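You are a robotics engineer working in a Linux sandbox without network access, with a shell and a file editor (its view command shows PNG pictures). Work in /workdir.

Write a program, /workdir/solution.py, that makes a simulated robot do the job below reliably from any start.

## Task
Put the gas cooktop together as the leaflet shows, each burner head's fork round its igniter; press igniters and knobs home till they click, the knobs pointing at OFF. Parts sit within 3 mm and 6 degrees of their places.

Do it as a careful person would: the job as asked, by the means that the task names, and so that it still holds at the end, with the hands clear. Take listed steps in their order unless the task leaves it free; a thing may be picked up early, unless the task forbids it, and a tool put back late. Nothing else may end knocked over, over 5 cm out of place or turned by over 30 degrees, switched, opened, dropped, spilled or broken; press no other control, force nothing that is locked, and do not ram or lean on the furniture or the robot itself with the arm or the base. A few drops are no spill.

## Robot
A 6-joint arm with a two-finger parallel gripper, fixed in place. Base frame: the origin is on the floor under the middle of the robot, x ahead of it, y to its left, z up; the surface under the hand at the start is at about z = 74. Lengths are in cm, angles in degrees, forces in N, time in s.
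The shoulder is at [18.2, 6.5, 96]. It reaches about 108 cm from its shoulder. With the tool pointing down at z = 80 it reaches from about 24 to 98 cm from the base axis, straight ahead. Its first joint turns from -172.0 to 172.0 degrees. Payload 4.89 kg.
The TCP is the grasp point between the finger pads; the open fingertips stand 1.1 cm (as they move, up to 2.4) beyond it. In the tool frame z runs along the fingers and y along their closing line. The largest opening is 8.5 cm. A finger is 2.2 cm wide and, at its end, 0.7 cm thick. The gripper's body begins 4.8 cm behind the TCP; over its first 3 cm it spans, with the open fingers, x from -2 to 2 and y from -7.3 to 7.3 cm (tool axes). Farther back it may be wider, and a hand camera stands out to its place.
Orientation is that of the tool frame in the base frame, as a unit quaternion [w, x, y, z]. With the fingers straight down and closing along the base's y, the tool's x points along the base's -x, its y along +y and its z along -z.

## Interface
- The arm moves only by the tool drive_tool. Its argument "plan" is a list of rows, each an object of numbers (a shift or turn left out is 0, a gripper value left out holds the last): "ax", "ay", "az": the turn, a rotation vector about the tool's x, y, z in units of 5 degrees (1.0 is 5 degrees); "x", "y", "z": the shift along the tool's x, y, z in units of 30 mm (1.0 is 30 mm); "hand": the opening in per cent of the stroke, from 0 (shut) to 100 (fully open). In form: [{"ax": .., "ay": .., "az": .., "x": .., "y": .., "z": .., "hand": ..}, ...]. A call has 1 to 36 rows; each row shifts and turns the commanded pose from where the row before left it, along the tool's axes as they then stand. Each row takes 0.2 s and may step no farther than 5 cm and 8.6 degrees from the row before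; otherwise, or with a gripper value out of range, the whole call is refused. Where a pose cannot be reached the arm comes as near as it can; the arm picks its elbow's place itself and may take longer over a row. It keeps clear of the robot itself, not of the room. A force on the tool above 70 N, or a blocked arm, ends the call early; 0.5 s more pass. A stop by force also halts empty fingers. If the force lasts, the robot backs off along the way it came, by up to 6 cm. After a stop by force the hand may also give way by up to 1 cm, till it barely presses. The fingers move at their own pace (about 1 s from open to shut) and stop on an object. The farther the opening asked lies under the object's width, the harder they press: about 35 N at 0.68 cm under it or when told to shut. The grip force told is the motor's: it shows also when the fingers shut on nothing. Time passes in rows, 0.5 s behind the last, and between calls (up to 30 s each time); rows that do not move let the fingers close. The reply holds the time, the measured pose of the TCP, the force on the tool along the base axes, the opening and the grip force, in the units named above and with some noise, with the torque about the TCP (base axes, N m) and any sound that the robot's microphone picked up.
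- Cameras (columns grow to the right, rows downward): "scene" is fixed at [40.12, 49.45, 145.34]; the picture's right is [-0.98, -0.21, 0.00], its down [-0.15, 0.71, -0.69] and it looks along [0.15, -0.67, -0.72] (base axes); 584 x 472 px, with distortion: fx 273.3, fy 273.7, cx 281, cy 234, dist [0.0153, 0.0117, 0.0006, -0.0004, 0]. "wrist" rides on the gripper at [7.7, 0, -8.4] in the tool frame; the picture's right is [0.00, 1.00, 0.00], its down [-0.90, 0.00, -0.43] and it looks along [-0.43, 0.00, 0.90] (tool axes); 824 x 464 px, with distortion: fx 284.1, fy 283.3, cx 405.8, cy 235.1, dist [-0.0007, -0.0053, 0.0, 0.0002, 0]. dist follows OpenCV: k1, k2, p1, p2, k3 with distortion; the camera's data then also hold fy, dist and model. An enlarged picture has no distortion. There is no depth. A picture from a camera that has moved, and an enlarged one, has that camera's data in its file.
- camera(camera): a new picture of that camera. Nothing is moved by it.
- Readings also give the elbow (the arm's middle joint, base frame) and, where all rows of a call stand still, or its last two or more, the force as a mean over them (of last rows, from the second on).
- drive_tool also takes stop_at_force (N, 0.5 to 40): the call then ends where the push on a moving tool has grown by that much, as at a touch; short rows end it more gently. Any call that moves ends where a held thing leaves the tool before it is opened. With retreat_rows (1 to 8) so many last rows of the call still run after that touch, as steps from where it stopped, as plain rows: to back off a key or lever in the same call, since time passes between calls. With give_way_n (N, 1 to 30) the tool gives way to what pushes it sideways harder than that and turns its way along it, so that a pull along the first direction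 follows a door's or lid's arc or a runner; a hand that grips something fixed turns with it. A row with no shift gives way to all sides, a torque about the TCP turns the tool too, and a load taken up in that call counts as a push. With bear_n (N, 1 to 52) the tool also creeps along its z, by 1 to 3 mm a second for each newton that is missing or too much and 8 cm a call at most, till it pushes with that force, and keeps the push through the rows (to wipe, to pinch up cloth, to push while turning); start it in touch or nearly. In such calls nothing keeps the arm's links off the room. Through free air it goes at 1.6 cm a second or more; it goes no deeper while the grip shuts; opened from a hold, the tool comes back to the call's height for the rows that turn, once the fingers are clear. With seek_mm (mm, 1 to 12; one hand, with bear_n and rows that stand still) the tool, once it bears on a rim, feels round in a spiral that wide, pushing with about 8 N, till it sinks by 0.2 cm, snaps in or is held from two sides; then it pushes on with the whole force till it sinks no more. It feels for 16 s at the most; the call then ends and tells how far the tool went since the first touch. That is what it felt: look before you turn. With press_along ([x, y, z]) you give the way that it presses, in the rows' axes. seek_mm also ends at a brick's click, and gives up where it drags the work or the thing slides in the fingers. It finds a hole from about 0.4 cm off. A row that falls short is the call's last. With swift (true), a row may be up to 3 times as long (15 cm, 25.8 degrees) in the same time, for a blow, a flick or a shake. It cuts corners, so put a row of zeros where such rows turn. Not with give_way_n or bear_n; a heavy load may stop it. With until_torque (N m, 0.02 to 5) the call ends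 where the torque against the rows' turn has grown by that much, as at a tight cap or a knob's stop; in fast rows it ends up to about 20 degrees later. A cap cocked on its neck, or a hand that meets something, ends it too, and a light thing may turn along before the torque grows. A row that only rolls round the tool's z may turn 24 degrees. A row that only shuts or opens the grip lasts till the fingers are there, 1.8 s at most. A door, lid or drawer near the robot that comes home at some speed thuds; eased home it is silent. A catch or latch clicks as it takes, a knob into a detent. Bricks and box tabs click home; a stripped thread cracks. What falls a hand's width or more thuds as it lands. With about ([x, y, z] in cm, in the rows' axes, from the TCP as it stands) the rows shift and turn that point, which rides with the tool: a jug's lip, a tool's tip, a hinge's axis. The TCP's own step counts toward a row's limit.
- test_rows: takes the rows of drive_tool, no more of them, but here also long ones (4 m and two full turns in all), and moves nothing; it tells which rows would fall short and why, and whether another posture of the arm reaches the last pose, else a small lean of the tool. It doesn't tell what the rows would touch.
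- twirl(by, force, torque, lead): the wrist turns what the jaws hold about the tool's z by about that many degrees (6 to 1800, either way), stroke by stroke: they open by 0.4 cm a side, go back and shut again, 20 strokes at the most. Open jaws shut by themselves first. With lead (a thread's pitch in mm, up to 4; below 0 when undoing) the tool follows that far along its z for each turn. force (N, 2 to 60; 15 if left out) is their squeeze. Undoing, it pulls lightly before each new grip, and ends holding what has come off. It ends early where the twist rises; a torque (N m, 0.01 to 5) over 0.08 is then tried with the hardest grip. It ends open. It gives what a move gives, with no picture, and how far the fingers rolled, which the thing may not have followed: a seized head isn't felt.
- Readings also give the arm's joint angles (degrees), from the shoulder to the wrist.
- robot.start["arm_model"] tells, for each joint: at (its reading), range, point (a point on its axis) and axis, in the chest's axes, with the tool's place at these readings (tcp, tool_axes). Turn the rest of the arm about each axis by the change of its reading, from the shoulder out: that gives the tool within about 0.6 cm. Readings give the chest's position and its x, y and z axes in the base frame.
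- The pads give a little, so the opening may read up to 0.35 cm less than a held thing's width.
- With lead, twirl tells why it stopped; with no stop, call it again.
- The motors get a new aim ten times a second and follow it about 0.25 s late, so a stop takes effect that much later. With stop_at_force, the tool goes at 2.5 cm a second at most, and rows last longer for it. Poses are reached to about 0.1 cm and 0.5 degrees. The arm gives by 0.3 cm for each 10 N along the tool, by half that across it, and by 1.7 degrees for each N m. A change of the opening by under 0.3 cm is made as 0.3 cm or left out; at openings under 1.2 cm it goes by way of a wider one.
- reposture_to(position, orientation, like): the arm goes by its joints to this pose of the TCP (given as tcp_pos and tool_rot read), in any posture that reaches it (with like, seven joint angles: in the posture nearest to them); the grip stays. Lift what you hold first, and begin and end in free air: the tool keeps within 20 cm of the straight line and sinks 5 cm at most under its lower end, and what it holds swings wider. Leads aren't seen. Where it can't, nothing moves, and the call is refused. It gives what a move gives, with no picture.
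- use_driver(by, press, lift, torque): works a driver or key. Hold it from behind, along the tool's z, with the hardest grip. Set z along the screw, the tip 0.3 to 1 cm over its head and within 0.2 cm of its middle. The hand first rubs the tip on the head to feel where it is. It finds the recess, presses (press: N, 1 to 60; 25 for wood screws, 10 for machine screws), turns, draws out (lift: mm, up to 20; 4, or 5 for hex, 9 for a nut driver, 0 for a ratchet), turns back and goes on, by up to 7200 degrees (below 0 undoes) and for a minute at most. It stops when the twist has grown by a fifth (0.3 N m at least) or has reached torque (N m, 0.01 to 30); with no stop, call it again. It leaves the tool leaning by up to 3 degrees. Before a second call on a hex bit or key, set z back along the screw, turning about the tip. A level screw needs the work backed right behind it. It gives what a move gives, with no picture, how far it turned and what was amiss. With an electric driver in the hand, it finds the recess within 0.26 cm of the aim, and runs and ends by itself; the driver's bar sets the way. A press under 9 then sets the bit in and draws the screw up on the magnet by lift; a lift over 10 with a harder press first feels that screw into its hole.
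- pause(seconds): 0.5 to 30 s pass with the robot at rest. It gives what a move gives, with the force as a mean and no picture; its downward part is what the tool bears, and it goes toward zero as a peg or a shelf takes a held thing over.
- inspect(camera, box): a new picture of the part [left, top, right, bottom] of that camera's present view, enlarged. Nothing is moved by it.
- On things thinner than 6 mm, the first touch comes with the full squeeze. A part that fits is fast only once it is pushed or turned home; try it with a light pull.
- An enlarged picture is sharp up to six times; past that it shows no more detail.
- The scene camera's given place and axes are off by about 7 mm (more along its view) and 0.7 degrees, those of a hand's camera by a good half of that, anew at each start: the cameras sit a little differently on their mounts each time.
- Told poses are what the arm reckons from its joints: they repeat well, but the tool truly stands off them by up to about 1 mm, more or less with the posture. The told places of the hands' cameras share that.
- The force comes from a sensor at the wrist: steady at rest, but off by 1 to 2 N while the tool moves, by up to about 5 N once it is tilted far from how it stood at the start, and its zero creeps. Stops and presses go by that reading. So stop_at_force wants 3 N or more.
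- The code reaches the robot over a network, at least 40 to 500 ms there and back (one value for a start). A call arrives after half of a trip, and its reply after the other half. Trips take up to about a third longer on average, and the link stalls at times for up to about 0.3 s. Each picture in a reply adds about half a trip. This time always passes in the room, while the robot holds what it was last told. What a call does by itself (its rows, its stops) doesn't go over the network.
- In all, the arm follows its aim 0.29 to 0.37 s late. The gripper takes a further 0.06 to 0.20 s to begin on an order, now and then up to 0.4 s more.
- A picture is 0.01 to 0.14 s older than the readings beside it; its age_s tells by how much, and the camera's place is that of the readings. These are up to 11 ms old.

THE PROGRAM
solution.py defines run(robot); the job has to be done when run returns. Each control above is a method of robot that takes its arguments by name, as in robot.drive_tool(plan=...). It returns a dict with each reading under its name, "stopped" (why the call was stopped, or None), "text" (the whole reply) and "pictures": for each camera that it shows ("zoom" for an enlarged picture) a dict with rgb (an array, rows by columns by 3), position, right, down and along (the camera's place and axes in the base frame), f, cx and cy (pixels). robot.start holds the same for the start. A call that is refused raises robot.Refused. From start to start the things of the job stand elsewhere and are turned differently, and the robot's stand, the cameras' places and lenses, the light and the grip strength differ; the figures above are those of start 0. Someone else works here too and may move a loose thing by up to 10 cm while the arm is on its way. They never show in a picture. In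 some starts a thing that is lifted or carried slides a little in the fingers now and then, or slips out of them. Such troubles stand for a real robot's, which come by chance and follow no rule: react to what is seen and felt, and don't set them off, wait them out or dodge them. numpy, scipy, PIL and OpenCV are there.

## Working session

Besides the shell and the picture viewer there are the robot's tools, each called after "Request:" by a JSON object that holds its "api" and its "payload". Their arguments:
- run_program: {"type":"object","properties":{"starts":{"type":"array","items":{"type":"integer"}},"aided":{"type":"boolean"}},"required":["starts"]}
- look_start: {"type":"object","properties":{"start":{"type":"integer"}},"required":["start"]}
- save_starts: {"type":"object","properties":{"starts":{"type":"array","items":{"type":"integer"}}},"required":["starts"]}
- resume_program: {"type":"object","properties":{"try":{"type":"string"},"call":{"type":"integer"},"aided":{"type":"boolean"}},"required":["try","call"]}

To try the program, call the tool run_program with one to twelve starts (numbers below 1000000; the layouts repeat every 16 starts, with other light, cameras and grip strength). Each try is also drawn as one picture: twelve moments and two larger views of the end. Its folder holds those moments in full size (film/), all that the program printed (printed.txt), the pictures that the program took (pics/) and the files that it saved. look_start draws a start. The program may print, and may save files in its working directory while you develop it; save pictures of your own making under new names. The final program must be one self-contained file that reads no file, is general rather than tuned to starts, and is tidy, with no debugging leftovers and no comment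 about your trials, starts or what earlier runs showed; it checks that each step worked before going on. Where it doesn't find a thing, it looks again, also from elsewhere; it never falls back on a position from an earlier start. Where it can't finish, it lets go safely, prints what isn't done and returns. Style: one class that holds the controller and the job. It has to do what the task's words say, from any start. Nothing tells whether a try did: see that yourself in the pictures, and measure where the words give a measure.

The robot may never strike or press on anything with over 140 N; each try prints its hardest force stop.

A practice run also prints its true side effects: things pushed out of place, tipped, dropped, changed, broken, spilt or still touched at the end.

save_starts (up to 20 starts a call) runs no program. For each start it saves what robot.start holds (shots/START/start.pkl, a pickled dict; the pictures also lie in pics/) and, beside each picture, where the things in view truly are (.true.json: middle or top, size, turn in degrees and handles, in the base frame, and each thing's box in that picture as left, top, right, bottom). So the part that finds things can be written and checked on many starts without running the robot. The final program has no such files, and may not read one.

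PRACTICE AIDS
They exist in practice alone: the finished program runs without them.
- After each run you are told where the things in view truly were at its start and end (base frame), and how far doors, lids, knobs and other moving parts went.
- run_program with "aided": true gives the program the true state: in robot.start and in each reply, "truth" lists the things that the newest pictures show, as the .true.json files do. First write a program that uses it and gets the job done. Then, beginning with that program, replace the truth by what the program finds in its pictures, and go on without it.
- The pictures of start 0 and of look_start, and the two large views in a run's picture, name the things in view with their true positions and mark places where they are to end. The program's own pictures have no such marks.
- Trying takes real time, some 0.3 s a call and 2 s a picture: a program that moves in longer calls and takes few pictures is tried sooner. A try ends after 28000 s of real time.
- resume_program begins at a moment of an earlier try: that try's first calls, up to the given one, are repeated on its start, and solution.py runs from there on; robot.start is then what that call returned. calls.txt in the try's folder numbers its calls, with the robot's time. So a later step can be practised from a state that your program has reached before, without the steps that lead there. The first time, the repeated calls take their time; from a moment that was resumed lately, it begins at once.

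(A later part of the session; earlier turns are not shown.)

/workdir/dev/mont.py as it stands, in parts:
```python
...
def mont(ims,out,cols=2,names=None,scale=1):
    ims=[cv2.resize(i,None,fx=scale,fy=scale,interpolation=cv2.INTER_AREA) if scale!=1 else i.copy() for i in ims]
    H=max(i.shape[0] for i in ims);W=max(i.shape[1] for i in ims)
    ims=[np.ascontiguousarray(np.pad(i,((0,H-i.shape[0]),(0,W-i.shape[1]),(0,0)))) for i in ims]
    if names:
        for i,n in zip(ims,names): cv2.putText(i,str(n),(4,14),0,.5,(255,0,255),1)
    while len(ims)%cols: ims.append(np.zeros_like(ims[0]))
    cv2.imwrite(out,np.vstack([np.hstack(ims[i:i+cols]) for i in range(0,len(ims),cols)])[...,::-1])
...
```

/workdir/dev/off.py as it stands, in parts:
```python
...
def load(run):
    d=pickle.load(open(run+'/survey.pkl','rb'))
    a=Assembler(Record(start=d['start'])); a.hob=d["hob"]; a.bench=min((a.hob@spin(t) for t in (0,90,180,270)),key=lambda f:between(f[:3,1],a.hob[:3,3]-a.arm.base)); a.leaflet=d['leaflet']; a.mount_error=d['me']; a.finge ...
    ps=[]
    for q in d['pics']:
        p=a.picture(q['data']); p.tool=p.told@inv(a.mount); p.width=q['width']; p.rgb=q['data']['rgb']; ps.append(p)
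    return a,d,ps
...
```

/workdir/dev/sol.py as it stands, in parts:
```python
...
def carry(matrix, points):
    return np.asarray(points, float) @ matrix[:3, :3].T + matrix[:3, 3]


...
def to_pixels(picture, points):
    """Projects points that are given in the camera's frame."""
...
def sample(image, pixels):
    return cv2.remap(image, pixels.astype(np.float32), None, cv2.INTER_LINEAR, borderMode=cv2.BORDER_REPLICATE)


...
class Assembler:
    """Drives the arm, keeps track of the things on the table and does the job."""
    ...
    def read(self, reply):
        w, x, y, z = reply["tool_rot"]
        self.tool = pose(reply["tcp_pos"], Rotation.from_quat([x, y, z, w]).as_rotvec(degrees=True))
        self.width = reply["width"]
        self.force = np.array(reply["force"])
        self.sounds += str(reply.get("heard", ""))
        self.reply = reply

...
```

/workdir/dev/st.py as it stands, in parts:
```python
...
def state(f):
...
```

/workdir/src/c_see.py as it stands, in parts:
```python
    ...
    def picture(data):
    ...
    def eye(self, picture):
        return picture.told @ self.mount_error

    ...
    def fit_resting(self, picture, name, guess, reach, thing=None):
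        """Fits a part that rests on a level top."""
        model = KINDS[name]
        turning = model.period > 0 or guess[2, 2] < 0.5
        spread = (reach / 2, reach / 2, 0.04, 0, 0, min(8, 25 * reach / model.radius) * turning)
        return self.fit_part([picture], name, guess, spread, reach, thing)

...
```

```bash
cd /workdir && cat dev/hook_drop.py; cat dev/lg.sh; dev/lg.sh 017_start2 130 160 all
```

```text
import time as _t, pickle as _pk, builtins as _b, traceback as _tb
np.set_printoptions(precision=2,suppress=True,linewidth=170,legacy='1.25')
_log=open('log.txt','w')
def _p(*a): _b.print(*a,file=_log,flush=True)
def _ps(m): return '(%.2f %.2f %.2f|%.1f %.1f %.1f)'%(*m[:3,3],*turn_of(m))
def _pt(m): return '(%.1f %.1f %.2f tilt %.0f)'%(*m[:3,3],between(m[:3,2],UP))
class _Rob:
    def __init__(s,r): s._r=r; s.n=0; s.start=r.start; s.Refused=r.Refused
    def __getattr__(s,k):
        f=getattr(s._r,k)
        def g(**kw):
            s.n+=1; o=f(**kw); s.last=o
            if k not in('camera','inspect'):
                opt=' '.join('%s=%s'%(a[:4],b) for a,b in kw.items() if a not in('plan','press_along'))
                st=(o.get('stopped') or '').split(';')[0].replace('the force on the tool changed by as much as was asked','touch').replace('stopped in ','')
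                if st or o.get('heard') or 'bear_n' in kw: _p('   #%d'%s.n,opt,'stop:',st,'F',o['force'],'w',o['width'],'z',o['tcp_pos'][2],o.get('heard',''))
            return o
        return g
class Dev(Assembler):
    quiet=False
    def picture(self,data):
        p=Assembler.picture(data); p.rgb=data['rgb']; p.n=getattr(self.robot,'n',0); return p
    def dump(self,tag,**k):
        cl=lambda p:{a:b for a,b in vars(p).items() if a not in('tone','colour','edges','rays','layers')}
        k={a:([cl(q) for q in b] if a=='pictures' else b) for a,b in k.items()}
        _pk.dump(dict(k,things=[dict(name=t.name,pose=t.pose,flat=t.flat,seat=next((i for i,x in enumerate(SEATS) if x is t.seat),None)) for t in self.things if t is not self.held],hob=self.hob,bench=self.bench,fixtures=[p for _,p in self.fixtures],me=self.mount_error,fingers=self.fingers,ground=self.ground),open('%s%03d.pkl'%(tag,self.robot.n),'wb'))
    def fit(self,views,shape,guess,spread,reach,frame,gap=0.15):
        place,q=super().fit(views,shape,guess,spread,reach,frame,gap)
        if not self.quiet:
            name=next((n for n,m in KINDS.items() if m.shape is shape),'hob' if shape is HOB else '?')
            picture,screens=views[-1]
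            _p('   fit#%d %s d=%s o%.2f i%.2f s%.2f'%(picture.n,name,_ps(inv(guess)@place),q.outline,q.inner,q.shown),'mark %.2f'%self.mark_shows(picture,place) if name=='knob' else '')
            im=np.ascontiguousarray(picture.rgb).copy(); seen=inv(self.eye(picture))@place
            pts=edges_of(shape,inv(seen)[:3,3],gap)[0]; pts=pts[~self.hidden(picture,carry(place,pts),screens)]
            for u,v in to_pixels(picture,carry(seen,pts)):
                if 0<=u<im.shape[1] and 0<=v<im.shape[0]: cv2.circle(im,(int(round(u)),int(round(v))),1,(255,0,255),-1)
            cv2.imwrite('fit%03d.jpg'%picture.n,im[...,::-1])
            if q.outline+q.inner<1.5 and name!='?': self.dump('weak',pictures=[p for p,_ in views],name=name,guess=guess,place=place,spread=spread,reach=reach,frame=frame)
        return place,q
def _wrap(name,fmt=None,quiet=False,pre=None):
    f=getattr(Dev,name)
    def g(self,*a,**k):
        if pre: pre(self,*a,**k)
        old=self.quiet; self.quiet=old or quiet; t=_t.process_time()
        r=f(self,*a,**k); self.quiet=old; t=_t.process_time()-t
        if fmt:
            m=fmt(self,r,*a,**k)
            if m is not None: _p('#%d %s %s'%(self.robot.n,name,m),'[%.0fs]'%t if t>3 else '')
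        return r
    setattr(Dev,name,g)
_rel=lambda s,m:_ps(inv(s.hob)@m)
_rt=lambda s,m:_pt(inv(s.hob)@m)
_wrap('scan',lambda s,r,*a:[(round(x[0],2),x[1]) for x in r],True)
_wrap('scan_fallen',lambda s,r,p,n,*a:(n,[(round(x.score,2),round(x.weight,1),_rt(s,x.place)) for x in r[:4]]),True,lambda s,p,n,c,r:s.dump('hunt',pictures=[p],name=n,centre=c,radius=r))
_wrap('attitudes',lambda s,r,*a:[_rt(s,x) for x in r],True,lambda s,p,n,m:s.dump('att',pictures=[p],name=n,rough=m))
_wrap('triangulate',lambda s,r,*a:r.score and (round(r.score,2),round(r.weight,1),_rt(s,r.place)),True,lambda s,p,n,g:s.dump('tri',pictures=p,name=n,guesses=g))
_wrap('examine',lambda s,r,*a:r and (_rt(s,s.things[-1].pose),'flat' if s.things[-1].flat else '','SEATED' if s.things[-1].seat else ''))
_wrap('disturbed',lambda s,r,*a:[t.name for t in r] or None,True)
_wrap('find_hob',lambda s,r:r,True); _wrap('find_leaflet',lambda s,r:[_ps(inv(s.bench)@p) for _,p in s.fixtures],True)
_wrap('calibrate',lambda s,r:(r,_ps(s.hob),_ps(s.mount_error))); _wrap('find_fingers',lambda s,r:_ps(s.fingers))
_wrap('survey',lambda s,r:'missing %s'%s.missing())
_wrap('search',lambda s,r,n,l:'%s missing %s'%(n,s.missing()))
_wrap('lose',lambda s,r,t:'LOST %s at %s'%(t.name,_rt(s,t.pose)))
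_wrap('plan',lambda s,r,t,seat:'%s at %s cost %.1f '%(t.name,_rt(s,t.pose),r.cost)+('' if r.cost==np.inf else 'w%.1f tilt %.0f->%.0f open %.1f %s'%(r.source.grip.width,between((t.pose@spin(r.source.turn)@r.source.grip.tool)[:3,2],-UP),between((r.goal@spin(r.target.turn)@r.source.grip.tool)[:3,2],-UP),r.source.opening,'seat' if r.seat else 'STAGE '+_rt(s,r.goal))),pre=lambda s,t,seat:s.dump('plan',thing=[i for i,x in enumerate(s.things) if x is t][0],seat=[i for i,x in enumerate(SEATS) if x is seat][0]))
_wrap('take',lambda s,r,*a:(r,'w',s.width))
_wrap('gauge',lambda s,r:None if r else 'GAUGE FAILED')
_wrap('lower',lambda s,r,g,seat:(r,_ps(inv(g)@s.tool@s.held.in_hand) if s.held else '','Fz',s.force[2]))
_wrap('set_down',lambda s,r,*a:None if r else r)
_wrap('put_back',lambda s,r:'')
_wrap('verify',lambda s,r,t:None if r else r)
_wrap('travel',lambda s,r,t:None if r else r)
_wrap('review',lambda s,r:r)
_wrap('advance',lambda s,r,seat:'==== %s %s %s open %d t=%.0f cpu=%.0f'%(seat.size,seat.name,r,len(s.open_seats()),s.reply['t'],_t.process_time()))
def _go(a):
    _pk.dump(dict(a.robot.start),open('start.pkl','wb'))
    try: a.work()
    except Exception: _p(_tb.format_exc()); _b.print(_tb.format_exc()[-600:])
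    finally:
        if a.hob is not None and a.held is None: a.snap(a.around(a.hob[:3,3],19))
def run(robot): _go(Dev(_Rob(robot)))
# practice only: lets parts fall on purpose to exercise the recovery
class Drop(Dev):
    drops={}
    def travel(self,target):
        if self.held is not None and self.drops.get(len(self.open_seats()),0)<1 and self.rng.random()<0.8:
            self.drops[len(self.open_seats())]=1
            self.map_heights(); way=self.route(self.aim,target)
            if way:
                way=way[:2+int(self.rng.random()*(len(way)-3))]; poses=[self.aim]
                for tool in way: poses+=self.leg(poses[-1],tool,2.5)
                if not self.drive(poses[1:]): return False
                if KINDS[self.held.name].radius<5:
                    t=raised(self.aim,2+2*self.rng.random())@pitch(self.rng.uniform(-45,45))
                    if self.posture(t).fits and self.room(t,self.skin())>0: self.move(t)
                _p('#%d INJECT DROP'%self.robot.n,self.held.name,_rt(self,self.tool@self.held.in_hand))
                self.set_fingers(self.held.grip.width+1.2); self.reply['stopped']='left the tool'
                return False
        return super().travel(target)
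def run(robot):
    a=Drop(_Rob(robot)); a.rng=np.random.default_rng(int(abs(robot.start['tcp_pos'][0])*1000)); _go(a)
#!/bin/bash
# usage: lg.sh RUN [from-call] [to] [all]; compact log (good fits hidden unless 4th arg)
python3 - "$@" <<'Q'
import sys,re
t=open('/workdir/runs/'+sys.argv[1]+'/log.txt').read()
lo=int(sys.argv[2]) if len(sys.argv)>2 else 0; hi=int(sys.argv[3]) if len(sys.argv)>3 else 1e9
n=0
for l in t.split('\n'):
    m=re.search(r'#(\d+)',l)
    if m: n=int(m.group(1))
    if not lo<=n<=hi: continue
    if len(sys.argv)<5:
        m=re.search(r'fit#.* o([\d.]+) i([\d.]+)',l)
        if m and float(m[1])+float(m[2])>1.55: continue
        if re.search(r'take \(True|bear=|touch F|scan \[',l): continue
    print(l[:230].replace('large','L').replace('small','S'))
Q
   fit#130 igniter d=(0.03 -0.06 0.08|-0.1 0.4 -0.0) o0.98 i1.00 s0.79 
#130 advance ==== S igniter True open 10 t=266 cpu=35 
#130 plan L burner head at (-28.6 16.1 -4.99 tilt 0) cost 2.7 w5.8 tilt 30->30 open 7.6 seat 
   fit#132 L burner head d=(0.08 0.02 0.05|0.0 0.0 -4.7) o0.98 i0.87 s1.00 
#137 take (True, 'w', 5.76) 
   fit#139 hob d=(-0.05 -0.01 0.05|0.0 0.0 -0.0) o1.00 i0.85 s0.14 
   fit#140 L burner head d=(-0.02 0.02 -0.07|0.1 0.1 -0.0) o1.00 i0.99 s1.00 
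   #143 stop=4 stop: row 18: touch F [-0.4, -0.8, 0.3] w 5.72 z 83.81 
   #144 bear=5 stop:  F [1.2, 0.0, 3.5] w 5.72 z 83.8 
   #145 bear=8 seek=3 stop: row 8: it sank and bears again, or is held from two sides F [0.1, 0.5, 0.7] w 5.68 z 83.51 pop
#145 lower (False, '(-0.27 0.17 0.27|0.5 0.3 0.4)', 'Fz', 0.7) 
   #146  stop:  F [-0.5, -0.3, -1.6] w 5.68 z 86.53 snap
   fit#148 hob d=(-0.06 -0.02 0.05|0.0 0.0 -0.0) o1.00 i0.85 s0.14 
   fit#149 L burner head d=(0.20 -0.05 0.15|-0.3 -0.6 0.0) o0.83 i0.38 s1.00 
   fit#150 L burner head d=(0.35 -0.09 0.13|-2.4 -11.0 -1.0) o0.99 i0.96 s1.00 
   fit#150 L burner head d=(0.00 -0.00 -0.00|0.0 -0.0 -0.0) o0.99 i0.96 s1.00 
   #153 stop=4 stop: row 11: touch F [0.6, -0.1, -0.3] w 5.68 z 84.59 
   #154 bear=5 stop:  F [3.3, -1.5, 2.6] w 5.68 z 84.29 
   #155 bear=8 seek=3 stop: row 8: it sank and bears again, or is held from two sides F [-1.4, -1.4, 0.5] w 5.72 z 83.15 pop
#155 lower (True, '(-0.16 0.18 -0.09|-0.5 1.5 -1.5)', 'Fz', 0.5) 
   fit#159 L burner head d=(-0.03 0.04 0.00|-0.0 -0.0 -2.6) o0.96 i0.98 s1.00 
#159 advance ==== L L burner head True open 9 t=334 cpu=38 
#159 plan S burner head at (24.0 12.6 -4.96 tilt 0) cost 0.8 w4.8 tilt 0->0 open 6.6 seat 
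```

```bash
cd /workdir && ls runs/017_start2 | head -30; sed -n 138,160p runs/017_start2/calls.txt | cut -c1-260; grep -n "pop\|snap" runs/017_start2/log.txt runs/017_start4/log.txt | cut -c1-200
```

```text
att225.pkl
att227.pkl
att230.pkl
calls.txt
film
film.png
fit016.jpg
fit019.jpg
fit020.jpg
fit021.jpg
fit022.jpg
fit023.jpg
fit024.jpg
fit025.jpg
fit026.jpg
fit029.jpg
fit030.jpg
fit031.jpg
fit034.jpg
fit037.jpg
fit040.jpg
fit041.jpg
fit043.jpg
fit050.jpg
fit051.jpg
fit058.jpg
fit060.jpg
fit067.jpg
fit068.jpg
fit075.jpg
138 286.1 s drive_tool
139 286.5 s inspect
140 287.3 s inspect
141 288.7 s drive_tool
142 290.1 s drive_tool
143 294.7 s drive_tool
144 297.2 s drive_tool
145 302.5 s drive_tool
146 303.9 s drive_tool
147 305.4 s drive_tool
148 305.8 s inspect
149 306.6 s inspect
150 307.2 s inspect
151 309.0 s drive_tool
152 310.2 s drive_tool
153 313.3 s drive_tool
154 315.9 s drive_tool
155 329.7 s drive_tool
156 331.1 s drive_tool
157 332.8 s drive_tool
158 334.4 s drive_tool
159 334.8 s inspect
160 338.7 s drive_tool
runs/017_start2/log.txt:53:   #89 bear=14 stop:  F [-4.0, 2.7, 14.0] w 1.2 z 82.76 snap
runs/017_start2/log.txt:70:   #124 bear=14 stop:  F [-0.7, 4.1, 13.1] w 1.16 z 83.1 snap
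runs/017_start2/log.txt:81:   #145 bear=8 seek=3 stop: row 8: it sank and bears again, or is held from two sides F [0.1, 0.5, 0.7] w 5.68 z 83.51 pop
runs/017_start2/log.txt:83:   #146  stop:  F [-0.5, -0.3, -1.6] w 5.68 z 86.53 snap
runs/017_start2/log.txt:90:   #155 bear=8 seek=3 stop: row 8: it sank and bears again, or is held from two sides F [-1.4, -1.4, 0.5] w 5.72 z 83.15 pop
runs/017_start2/log.txt:184:   #315 bear=14 stop:  F [0.0, 2.8, 12.8] w 1.2 z 84.04 snap
runs/017_start2/log.txt:196:   #338 bear=22 stop:  F [-5.8, 6.0, 21.3] w 1.2 z 84.2 snap
runs/017_start4/log.txt:59:   #102 bear=14 stop:  F [-3.0, -0.2, 13.1] w 1.16 z 82.78 snap
runs/017_start4/log.txt:79:   #141 bear=22 stop:  F [-8.6, 1.1, 22.4] w 1.2 z 82.77 snap
runs/017_start4/log.txt:172:   #316 bear=22 stop:  F [1.8, -2.6, 20.0] w 1.2 z 84.09 snap
runs/017_start4/log.txt:183:   #338 bear=22 stop:  F [-2.5, -0.4, 20.7] w 1.2 z 84.11 snap
```

```bash
cd /workdir && cat dev/mont.py; ls runs/017_start2/fit1[3-5]*.jpg
```

```text
import sys,pickle,cv2,numpy as np,glob,os
def mont(ims,out,cols=2,names=None,scale=1):
    ims=[cv2.resize(i,None,fx=scale,fy=scale,interpolation=cv2.INTER_AREA) if scale!=1 else i.copy() for i in ims]
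    H=max(i.shape[0] for i in ims);W=max(i.shape[1] for i in ims)
    ims=[np.ascontiguousarray(np.pad(i,((0,H-i.shape[0]),(0,W-i.shape[1]),(0,0)))) for i in ims]
    if names:
        for i,n in zip(ims,names): cv2.putText(i,str(n),(4,14),0,.5,(255,0,255),1)
    while len(ims)%cols: ims.append(np.zeros_like(ims[0]))
    cv2.imwrite(out,np.vstack([np.hstack(ims[i:i+cols]) for i in range(0,len(ims),cols)])[...,::-1])
if __name__=='__main__':
    run,out,cols,scale=sys.argv[1:5]; names=sys.argv[5:]
    ims=[]
    for n in names:
        f=f'{run}/{n}.pkl'
        if os.path.exists(f): im=pickle.load(open(f,'rb'))['pic']['rgb'][::-1,::-1]
        else: im=cv2.imread(glob.glob(f'{run}/pics/{n}*.png')[0])[...,::-1]
        ims.append(np.ascontiguousarray(im))
    mont(ims,out,int(cols),names,float(scale))
runs/017_start2/fit130.jpg
runs/017_start2/fit132.jpg
runs/017_start2/fit139.jpg
runs/017_start2/fit140.jpg
runs/017_start2/fit148.jpg
runs/017_start2/fit149.jpg
runs/017_start2/fit150.jpg
runs/017_start2/fit159.jpg
```

```bash
cd /workdir && python3 - <<'E'
import cv2,numpy as np,sys
sys.path.insert(0,'dev')
from mont import mont
n=[130,139,140,148,150,159]
mont([cv2.imread('runs/017_start2/fit%03d.jpg'%k)[...,::-1] for k in n],'v/m.png',2,n,0.8)
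E
```

```text
(no output)
```

View /workdir/v/m.png

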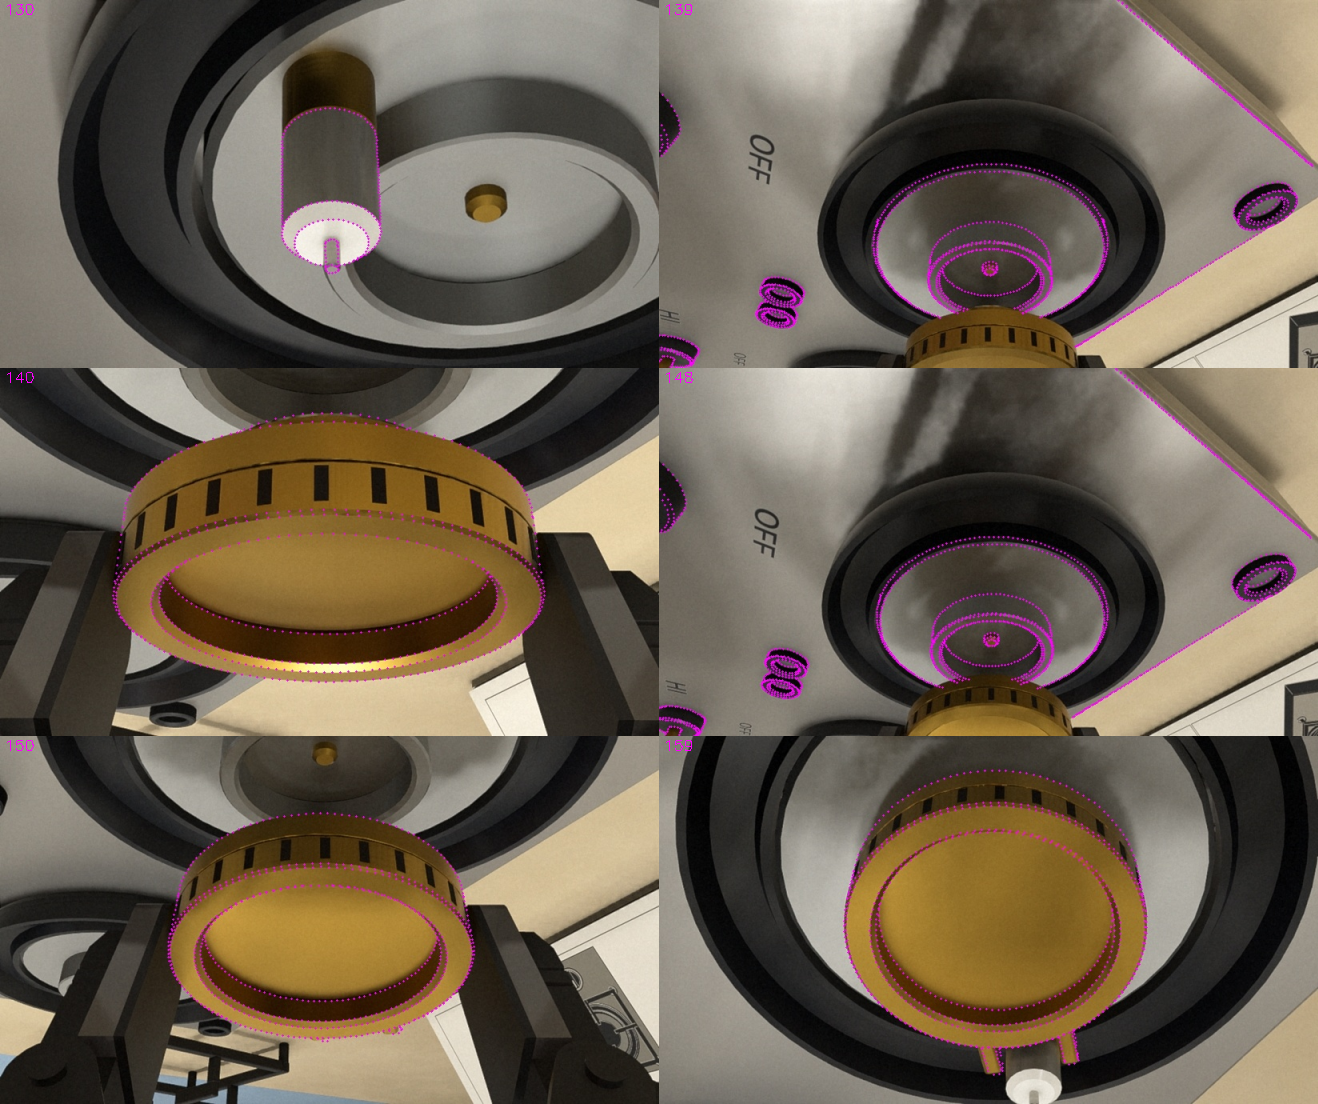

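```bash
cd /workdir && grep -n "burner head d=" runs/017_start2/log.txt runs/017_start4/log.txt | cut -c1-150; python3 - <<'E'
import cv2,numpy as np,sys,re
sys.path.insert(0,'dev')
from mont import mont
n=[int(m) for m in re.findall(r'fit#(\d+) large burner head',open('runs/017_start2/log.txt').read())][:2]
mont([cv2.imread('runs/017_start2/fit%03d.jpg'%k)[...,::-1] for k in n],'v/m.png',2,n,0.8)
E
python3 - <<'E'
import json,glob
f=glob.glob('/workdir/shots/2/pics/*scene*.true.json')[0]
for t in json.load(open(f)) if isinstance(json.load(open(f)),list) else json.load(open(f))['things']:
    if 'head' in str(t.get('name')) or 'cook' in str(t.get('name')): print(t)
E
```

```text
runs/017_start2/log.txt:18:   fit#29 small burner head d=(0.08 -0.07 0.02|0.0 0.0 -5.1) o0.59 i0.48 s1.00 
runs/017_start2/log.txt:19:   fit#29 large burner head d=(0.03 0.02 0.01|0.0 0.0 -2.7) o0.91 i0.90 s1.00 
runs/017_start2/log.txt:29:   fit#41 small burner head d=(-0.00 -0.02 0.05|0.0 0.0 0.5) o0.97 i0.99 s1.00 
runs/017_start2/log.txt:75:   fit#132 large burner head d=(0.08 0.02 0.05|0.0 0.0 -4.7) o0.98 i0.87 s1.00 
runs/017_start2/log.txt:78:   fit#140 large burner head d=(-0.02 0.02 -0.07|0.1 0.1 -0.0) o1.00 i0.99 s1.00 
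runs/017_start2/log.txt:85:   fit#149 large burner head d=(0.20 -0.05 0.15|-0.3 -0.6 0.0) o0.83 i0.38 s1.00 
runs/017_start2/log.txt:86:   fit#150 large burner head d=(0.35 -0.09 0.13|-2.4 -11.0 -1.0) o0.99 i0.96 s1.00 
runs/017_start2/log.txt:87:   fit#150 large burner head d=(0.00 -0.00 -0.00|0.0 -0.0 -0.0) o0.99 i0.96 s1.00 
runs/017_start2/log.txt:92:   fit#159 large burner head d=(-0.03 0.04 0.00|-0.0 -0.0 -2.6) o0.96 i0.98 s1.00 
runs/017_start2/log.txt:95:   fit#161 small burner head d=(-0.01 0.01 0.04|0.0 0.0 -0.6) o0.99 i0.98 s1.00 
runs/017_start2/log.txt:98:   fit#169 small burner head d=(0.08 -0.05 -0.02|0.1 -0.1 0.6) o1.00 i0.95 s1.00 
runs/017_start2/log.txt:101:   fit#176 small burner head d=(-0.06 0.02 0.06|-0.0 -0.2 -0.0) o0.95 i0.97 s0.95 
runs/017_start2/log.txt:203:   fit#349 large burner head d=(0.07 -0.08 0.04|0.6 0.0 0.0) o0.94 i0.74 s0.33 
runs/017_start2/log.txt:213:   fit#360 small burner head d=(-0.04 -0.03 0.10|2.1 1.1 -0.4) o0.98 i0.85 s0.38 
runs/017_start4/log.txt:10:   fit#20 large burner head d=(0.03 -0.06 -0.00|0.0 0.0 0.7) o0.32 i0.42 s1.00 
runs/017_start4/log.txt:11:   fit#20 small burner head d=(0.03 -0.00 -0.00|0.0 0.0 0.5) o0.99 i0.93 s1.00 
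runs/017_start4/log.txt:18:   fit#27 small burner head d=(-0.05 0.02 -0.00|0.0 0.0 -0.8) o0.70 i0.40 s1.00 
runs/017_start4/log.txt:19:   fit#27 large burner head d=(-0.05 -0.01 -0.00|0.0 0.0 -0.3) o0.98 i0.92 s1.00 
runs/017_start4/log.txt:84:   fit#149 large burner head d=(0.05 0.21 0.05|0.0 0.0 -0.1) o1.00 i0.90 s1.00 
runs/017_start4/log.txt:87:   fit#157 large burner head d=(0.01 0.03 0.04|0.0 -0.1 -0.0) o1.00 i0.86 s1.00 
runs/017_start4/log.txt:90:   fit#164 large burner head d=(-0.01 -0.07 0.01|-0.0 -0.0 -0.2) o0.98 i0.97 s0.94 
runs/017_start4/log.txt:93:   fit#166 small burner head d=(-0.13 -0.19 0.07|0.0 0.0 -0.1) o1.00 i0.95 s1.00 
runs/017_start4/log.txt:96:   fit#174 small burner head d=(-0.01 0.00 0.03|0.1 -0.0 0.0) o1.00 i0.92 s1.00 
runs/017_start4/log.txt:99:   fit#181 small burner head d=(-0.05 0.00 0.02|0.1 -0.2 0.1) o1.00 i0.95 s0.97 
runs/017_start4/log.txt:190:   fit#349 large burner head d=(0.02 -0.14 0.08|-1.2 1.1 0.1) o0.97 i0.88 s0.52 
runs/017_start4/log.txt:194:   fit#354 small burner head d=(0.02 -0.03 0.00|-0.6 -0.0 0.7) o0.95 i0.97 s0.50 
{'name': 'two-burner cooktop body', 'centre': [70.0, -35.9, 77.6], 'size': [34.2, 24.7, 7.3], 'yaw': -135.0, 'tilt': 0, 'foot_top_z': [74.0, 81.3], 'box': [264, 244, 359, 300]}
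{'name': 'large burner head', 'centre': [102.5, -27.4, 75.0], 'size': [7.2, 5.8, 2.1], 'yaw': -7.0, 'tilt': 0, 'foot_top_z': [74.0, 76.1], 'box': [230, 258, 245, 267]}
{'name': 'small burner head', 'centre': [61.6, -61.3, 75.0], 'size': [6.2, 4.8, 2.1], 'yaw': 117.0, 'tilt': 0, 'foot_top_z': [74.0, 76.1], 'box': [337, 243, 347, 252]}
```

View /workdir/v/m.png

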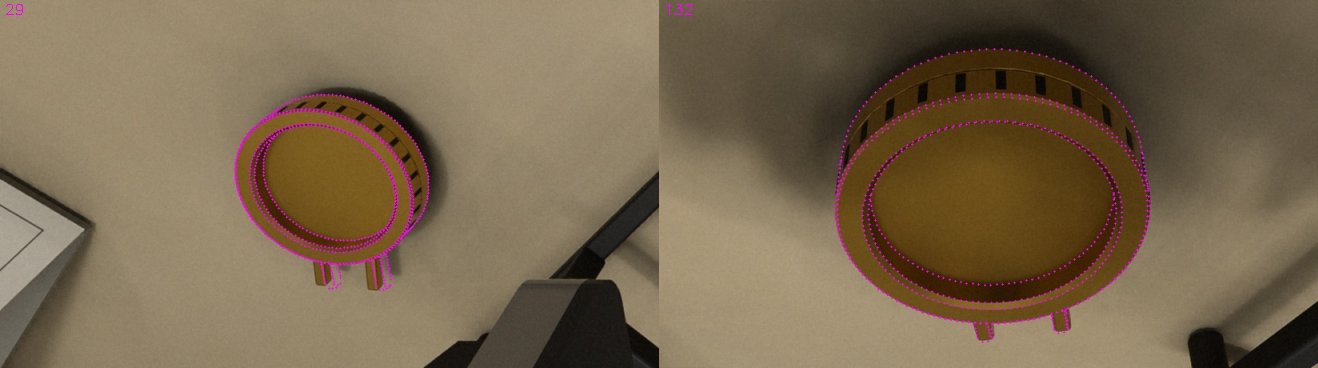

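```bash
cd /workdir && cat dev/st.py; ls runs/017_start4/pics | head -8; ls runs/017_start4/*.pkl | tr '\n' ' '; cat runs/017_start4/pics/$(ls runs/017_start4/pics | grep json | sed -n 30p)
```

```text
# offline state loader
import sys,pickle,glob,time,json
sys.path.insert(0,'/workdir/dev')
from sol import *
from mont import mont
np.set_printoptions(precision=2,suppress=True,linewidth=150,legacy='1.25')
def state(f):
    d=pickle.load(open(f,'rb')); st=int(f.split('start')[1].split('/')[0].split('_')[0])
    sf=f.rsplit('/',1)[0]+'/start.pkl'
    import os
    a=Assembler(Record(start=pickle.load(open(sf if os.path.exists(sf) else f'/workdir/shots/{st%16}/start.pkl','rb'))))
    a.hob=d['hob']; a.bench=d['bench']; a.mount_error=d['me']; a.fingers=d['fingers']; a.fixtures=[(LEAFLET,p) for p in d['fixtures']]
    a.things=[Record(name=t['name'],pose=t['pose'],flat=t['flat'],seat=None if t['seat'] is None else SEATS[t['seat']]) for t in d['things']]
    a.ground=d.get('ground'); 
    ps=[Record(**p) for p in d.get('pictures',[])]
    for p in ps:
        q=Assembler.picture(dict(rgb=p.rgb,right=(1,0,0),down=(0,1,0),along=(0,0,1),position=(0,0,0),f=1,cx=0,cy=0)); p.tone=q.tone; p.colour=q.colour
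    a.map_heights()
    return a,d,ps
def pt(a,m): m=inv(a.hob)@m; return '(%.1f %.1f %.2f tilt %.0f)'%(*m[:3,3],between(m[:3,2],UP))
def draw(a,p,im,shape,place,col=(255,0,255),gap=0.1):
    seen=inv(a.eye(p))@place
    pts=edges_of(shape,inv(seen)[:3,3],gap)[0]
    for u,v in to_pixels(p,carry(seen,pts)):
        if 0<=u<im.shape[1]-1 and 0<=v<im.shape[0]-1: im[int(round(v)),int(round(u))]=col
000_scene.json
000_scene.png
000_wrist.json
000_wrist.png
003_wrist.json
003_wrist.png
006_wrist.json
006_wrist.png
runs/017_start4/plan039.pkl runs/017_start4/plan056.pkl runs/017_start4/plan073.pkl runs/017_start4/plan088.pkl runs/017_start4/plan108.pkl runs/017_start4/plan123.pkl runs/017_start4/plan147.pkl runs/017_start4/plan164.pkl runs/017_start4/plan181.pkl runs/017_start4/plan198.pkl runs/017_start4/plan215.pkl runs/017_start4/plan232.pkl runs/017_start4/plan248.pkl runs/017_start4/plan265.pkl runs/017_start4/plan282.pkl runs/017_start4/plan299.pkl runs/017_start4/plan322.pkl runs/017_start4/start.pkl runs/017_start4/weak020.pkl runs/017_start4/weak022.pkl runs/017_start4/weak027.pkl runs/017_start4/weak241.pkl {"position": [91.97, 11.87, 92.28], "right": [0.8644, 0.5028, 0.0037], "down": [0.4532, -0.7823, 0.4274], "along": [0.2178, -0.3678, -0.9041], "f": 672.0, "cx": 232.7, "cy": 281.4, "age_s": 0.038}
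```

```bash
cd /workdir && cat >> dev/st.py <<'E'
def loadpic(a,run,n):
    f=glob.glob('/workdir/runs/%s/pics/%03d_*.png'%(run,n))[0]
    d=json.load(open(f[:-4]+'.json')); d['rgb']=cv2.imread(f)[...,::-1].copy()
    p=Assembler.picture(d); p.rgb=d['rgb']; p.tool=p.told@inv(a.mount); p.width=8.5; return p
E
cat > dev/t8.py <<'E'
from st import *
rows=[]
for run,pl,n,name in [('017_start4',147,149,'large'),('017_start4',164,164,'large'),('017_start2',130,132,'large'),('017_start2',159,159,'large'),('017_start4',164,166,'small'),('017_start4',181,181,'small'),('017_start2',159,161,'small')]:
    a,d,_=state('/workdir/runs/%s/plan%03d.pkl'%(run,pl)); name+=' burner head'
    t=[t for t in a.things if t.name==name][0]; p=loadpic(a,run,n)
    place,s=a.fit_resting(p,name,t.pose,0.5,t)
    r=2.89 if 'large' in name else 2.39
    ang=np.radians(np.arange(0,360,0.25)); z=np.arange(2.2,0.7,-0.0125)
    A,Z=np.meshgrid(ang,z); P=np.stack([r*np.cos(A),r*np.sin(A),Z],-1)
    seen=inv(a.eye(p))@place
    im=sample(p.rgb,to_pixels(p,carry(seen,P))); e=inv(seen)[:3,3]
    im[:,(np.cos(ang)*e[0]+np.sin(ang)*e[1])<r+2]=0
    rows.append(im)
    L=np.log(im.astype(float).sum(-1)+30); band=L[(z<1.85)&(z>1.6)].mean(0); ok=im[30].sum(-1)>0
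    from scipy.ndimage import median_filter
    dd=(median_filter(band,41)-band)*ok
    sp=[abs((dd*np.exp(1j*k*ang)).sum()) for k in range(12,40)]; k=12+int(np.argmax(sp))
    ph=np.degrees(np.angle((dd*np.exp(1j*k*ang)).sum()))/k
    print(run,n,name,round(s,2),'N',k,'phase',round(ph,2))
cv2.imwrite('/workdir/v/m.png',np.vstack(rows)[...,::-1])
E
cd dev && python3 t8.py
```

```text
Traceback (most recent call last):
  File "/workdir/dev/t8.py", line 5, in <module>
    t=[t for t in a.things if t.name==name][0]; p=loadpic(a,run,n)
                                                  ~~~~~~~^^^^^^^^^
  File "/workdir/dev/st.py", line 27, in loadpic
    f=glob.glob('/workdir/runs/%s/pics/%03d_*.png'%(run,n))[0]
      ~~~~~~~~~~~~~~~~~~~~~~~~~~~~~~~~~~~~~~~~~~~~~~~~~~~~~^^^
IndexError: list index out of range
```

View /workdir/v/m.png

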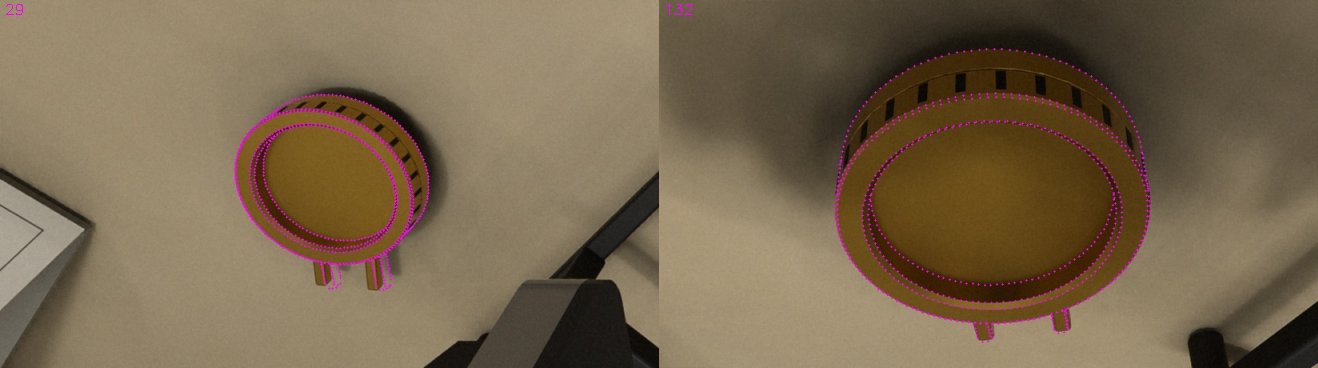

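```bash
cd /workdir && ls runs/017_start4/pics | grep png | tr '\n' ' '; echo; ls runs/017_start2/pics | grep png | tr '\n' ' '; du -sh runs; df -h /workdir | tail -1
```

```text
000_scene.png 000_wrist.png 003_wrist.png 006_wrist.png 008_zoom.png 011_zoom.png 014_zoom.png 016_zoom.png 017_zoom.png 020_zoom.png 021_zoom.png 023_zoom.png 024_zoom.png 025_zoom.png 026_zoom.png 027_zoom.png 028_zoom.png 029_zoom.png 032_zoom.png 033_zoom.png 035_zoom.png 036_zoom.png 037_zoom.png 039_zoom.png 040_zoom.png 044_zoom.png 045_zoom.png 048_zoom.png 049_zoom.png 052_zoom.png 061_zoom.png 062_zoom.png 070_zoom.png 073_zoom.png 082_zoom.png 083_zoom.png 091_zoom.png 094_zoom.png 102_zoom.png 111_zoom.png 120_zoom.png 121_zoom.png 132_zoom.png 135_zoom.png 143_zoom.png 152_zoom.png 160_zoom.png 161_zoom.png 176_zoom.png 179_zoom.png 187_zoom.png 188_zoom.png 195_zoom.png 198_zoom.png 205_zoom.png 206_zoom.png 214_zoom.png 216_zoom.png 224_zoom.png 225_zoom.png 233_zoom.png 235_zoom.png 243_zoom.png 244_zoom.png 251_zoom.png 253_zoom.png 261_zoom.png 262_zoom.png 270_zoom.png 272_zoom.png 279_zoom.png 280_zoom.png 289_zoom.png 296_zoom.png 297_zoom.png 305_zoom.png 307_zoom.png 315_zoom.png 316_zoom.png 323_zoom.png 325_zoom.png 333_zoom.png 334_zoom.png 341_zoom.png 343_zoom.png 351_zoom.png 352_zoom.png 365_zoom.png 367_zoom.png 375_zoom.png 376_zoom.png 389_zoom.png 391_zoom.png 392_zoom.png 393_zoom.png 394_zoom.png 395_zoom.png 396_zoom.png 397_zoom.png 399_zoom.png 400_zoom.png 401_zoom.png 402_zoom.png 403_zoom.png 404_zoom.png 405_zoom.png 407_zoom.png 
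000_scene.png 000_wrist.png 004_wrist.png 006_wrist.png 009_zoom.png 012_zoom.png 014_zoom.png 017_zoom.png 019_zoom.png 020_zoom.png 023_zoom.png 025_zoom.png 027_zoom.png 028_zoom.png 029_zoom.png 030_zoom.png 031_zoom.png 032_zoom.png 033_zoom.png 036_zoom.png 037_zoom.png 038_zoom.png 040_zoom.png 042_zoom.png 043_zoom.png 047_zoom.png 048_zoom.png 051_zoom.png 052_zoom.png 054_zoom.png 057_zoom.png 066_zoom.png 067_zoom.png 075_zoom.png 078_zoom.png 087_zoom.png 088_zoom.png 096_zoom.png 099_zoom.png 107_zoom.png 108_zoom.png 120_zoom.png 123_zoom.png 131_zoom.png 140_zoom.png 148_zoom.png 149_zoom.png 160_zoom.png 162_zoom.png 170_zoom.png 171_zoom.png 181_zoom.png 182_zoom.png 183_zoom.png 193_zoom.png 195_zoom.png 203_zoom.png 204_zoom.png 212_zoom.png 214_zoom.png 221_zoom.png 222_zoom.png 230_zoom.png 232_zoom.png 240_zoom.png 241_zoom.png 248_zoom.png 251_zoom.png 263_zoom.png 264_zoom.png 265_zoom.png 267_zoom.png 270_zoom.png 271_zoom.png 273_zoom.png 275_zoom.png 283_zoom.png 284_zoom.png 291_zoom.png 294_zoom.png 301_zoom.png 302_zoom.png 310_zoom.png 312_zoom.png 319_zoom.png 320_zoom.png 328_zoom.png 330_zoom.png 337_zoom.png 338_zoom.png 346_zoom.png 348_zoom.png 355_zoom.png 356_zoom.png 368_zoom.png 370_zoom.png 377_zoom.png 378_zoom.png 392_zoom.png 394_zoom.png 395_zoom.png 396_zoom.png 397_zoom.png 398_zoom.png 399_zoom.png 400_zoom.png 402_zoom.png 403_zoom.png 404_zoom.png 405_zoom.png 406_zoom.png 407_zoom.png 408_zoom.png 410_zoom.png 1.3G	runs
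/dev/vda        252G  2.7G   79G   4% /
```

```bash
cd /workdir && python3 - <<'E'
s=open('dev/st.py').read()
s=s.replace("""    f=glob.glob('/workdir/runs/%s/pics/%03d_*.png'%(run,n))[0]
""","""    calls=[int(l.split()[0]) for l in open('/workdir/runs/%s/calls.txt'%run) if l.split()[-1] in('camera','inspect')]
    f=sorted(glob.glob('/workdir/runs/%s/pics/*.png'%run),key=lambda x:int(x.rsplit('/',1)[1].split('_')[0]))[2+calls.index(n)]
""")
open('dev/st.py','w').write(s)
E
cd dev && python3 t8.py
```

```text
017_start4 149 large burner head 1.9 N 28 phase 0.06
017_start4 164 large burner head 1.95 N 28 phase 0.07
017_start2 132 large burner head 1.85 N 28 phase 0.23
017_start2 159 large burner head 1.94 N 28 phase -0.54
017_start4 166 small burner head 1.94 N 28 phase 0.11
017_start4 181 small burner head 1.95 N 28 phase 0.22
017_start2 161 small burner head 1.96 N 28 phase 0.31
```

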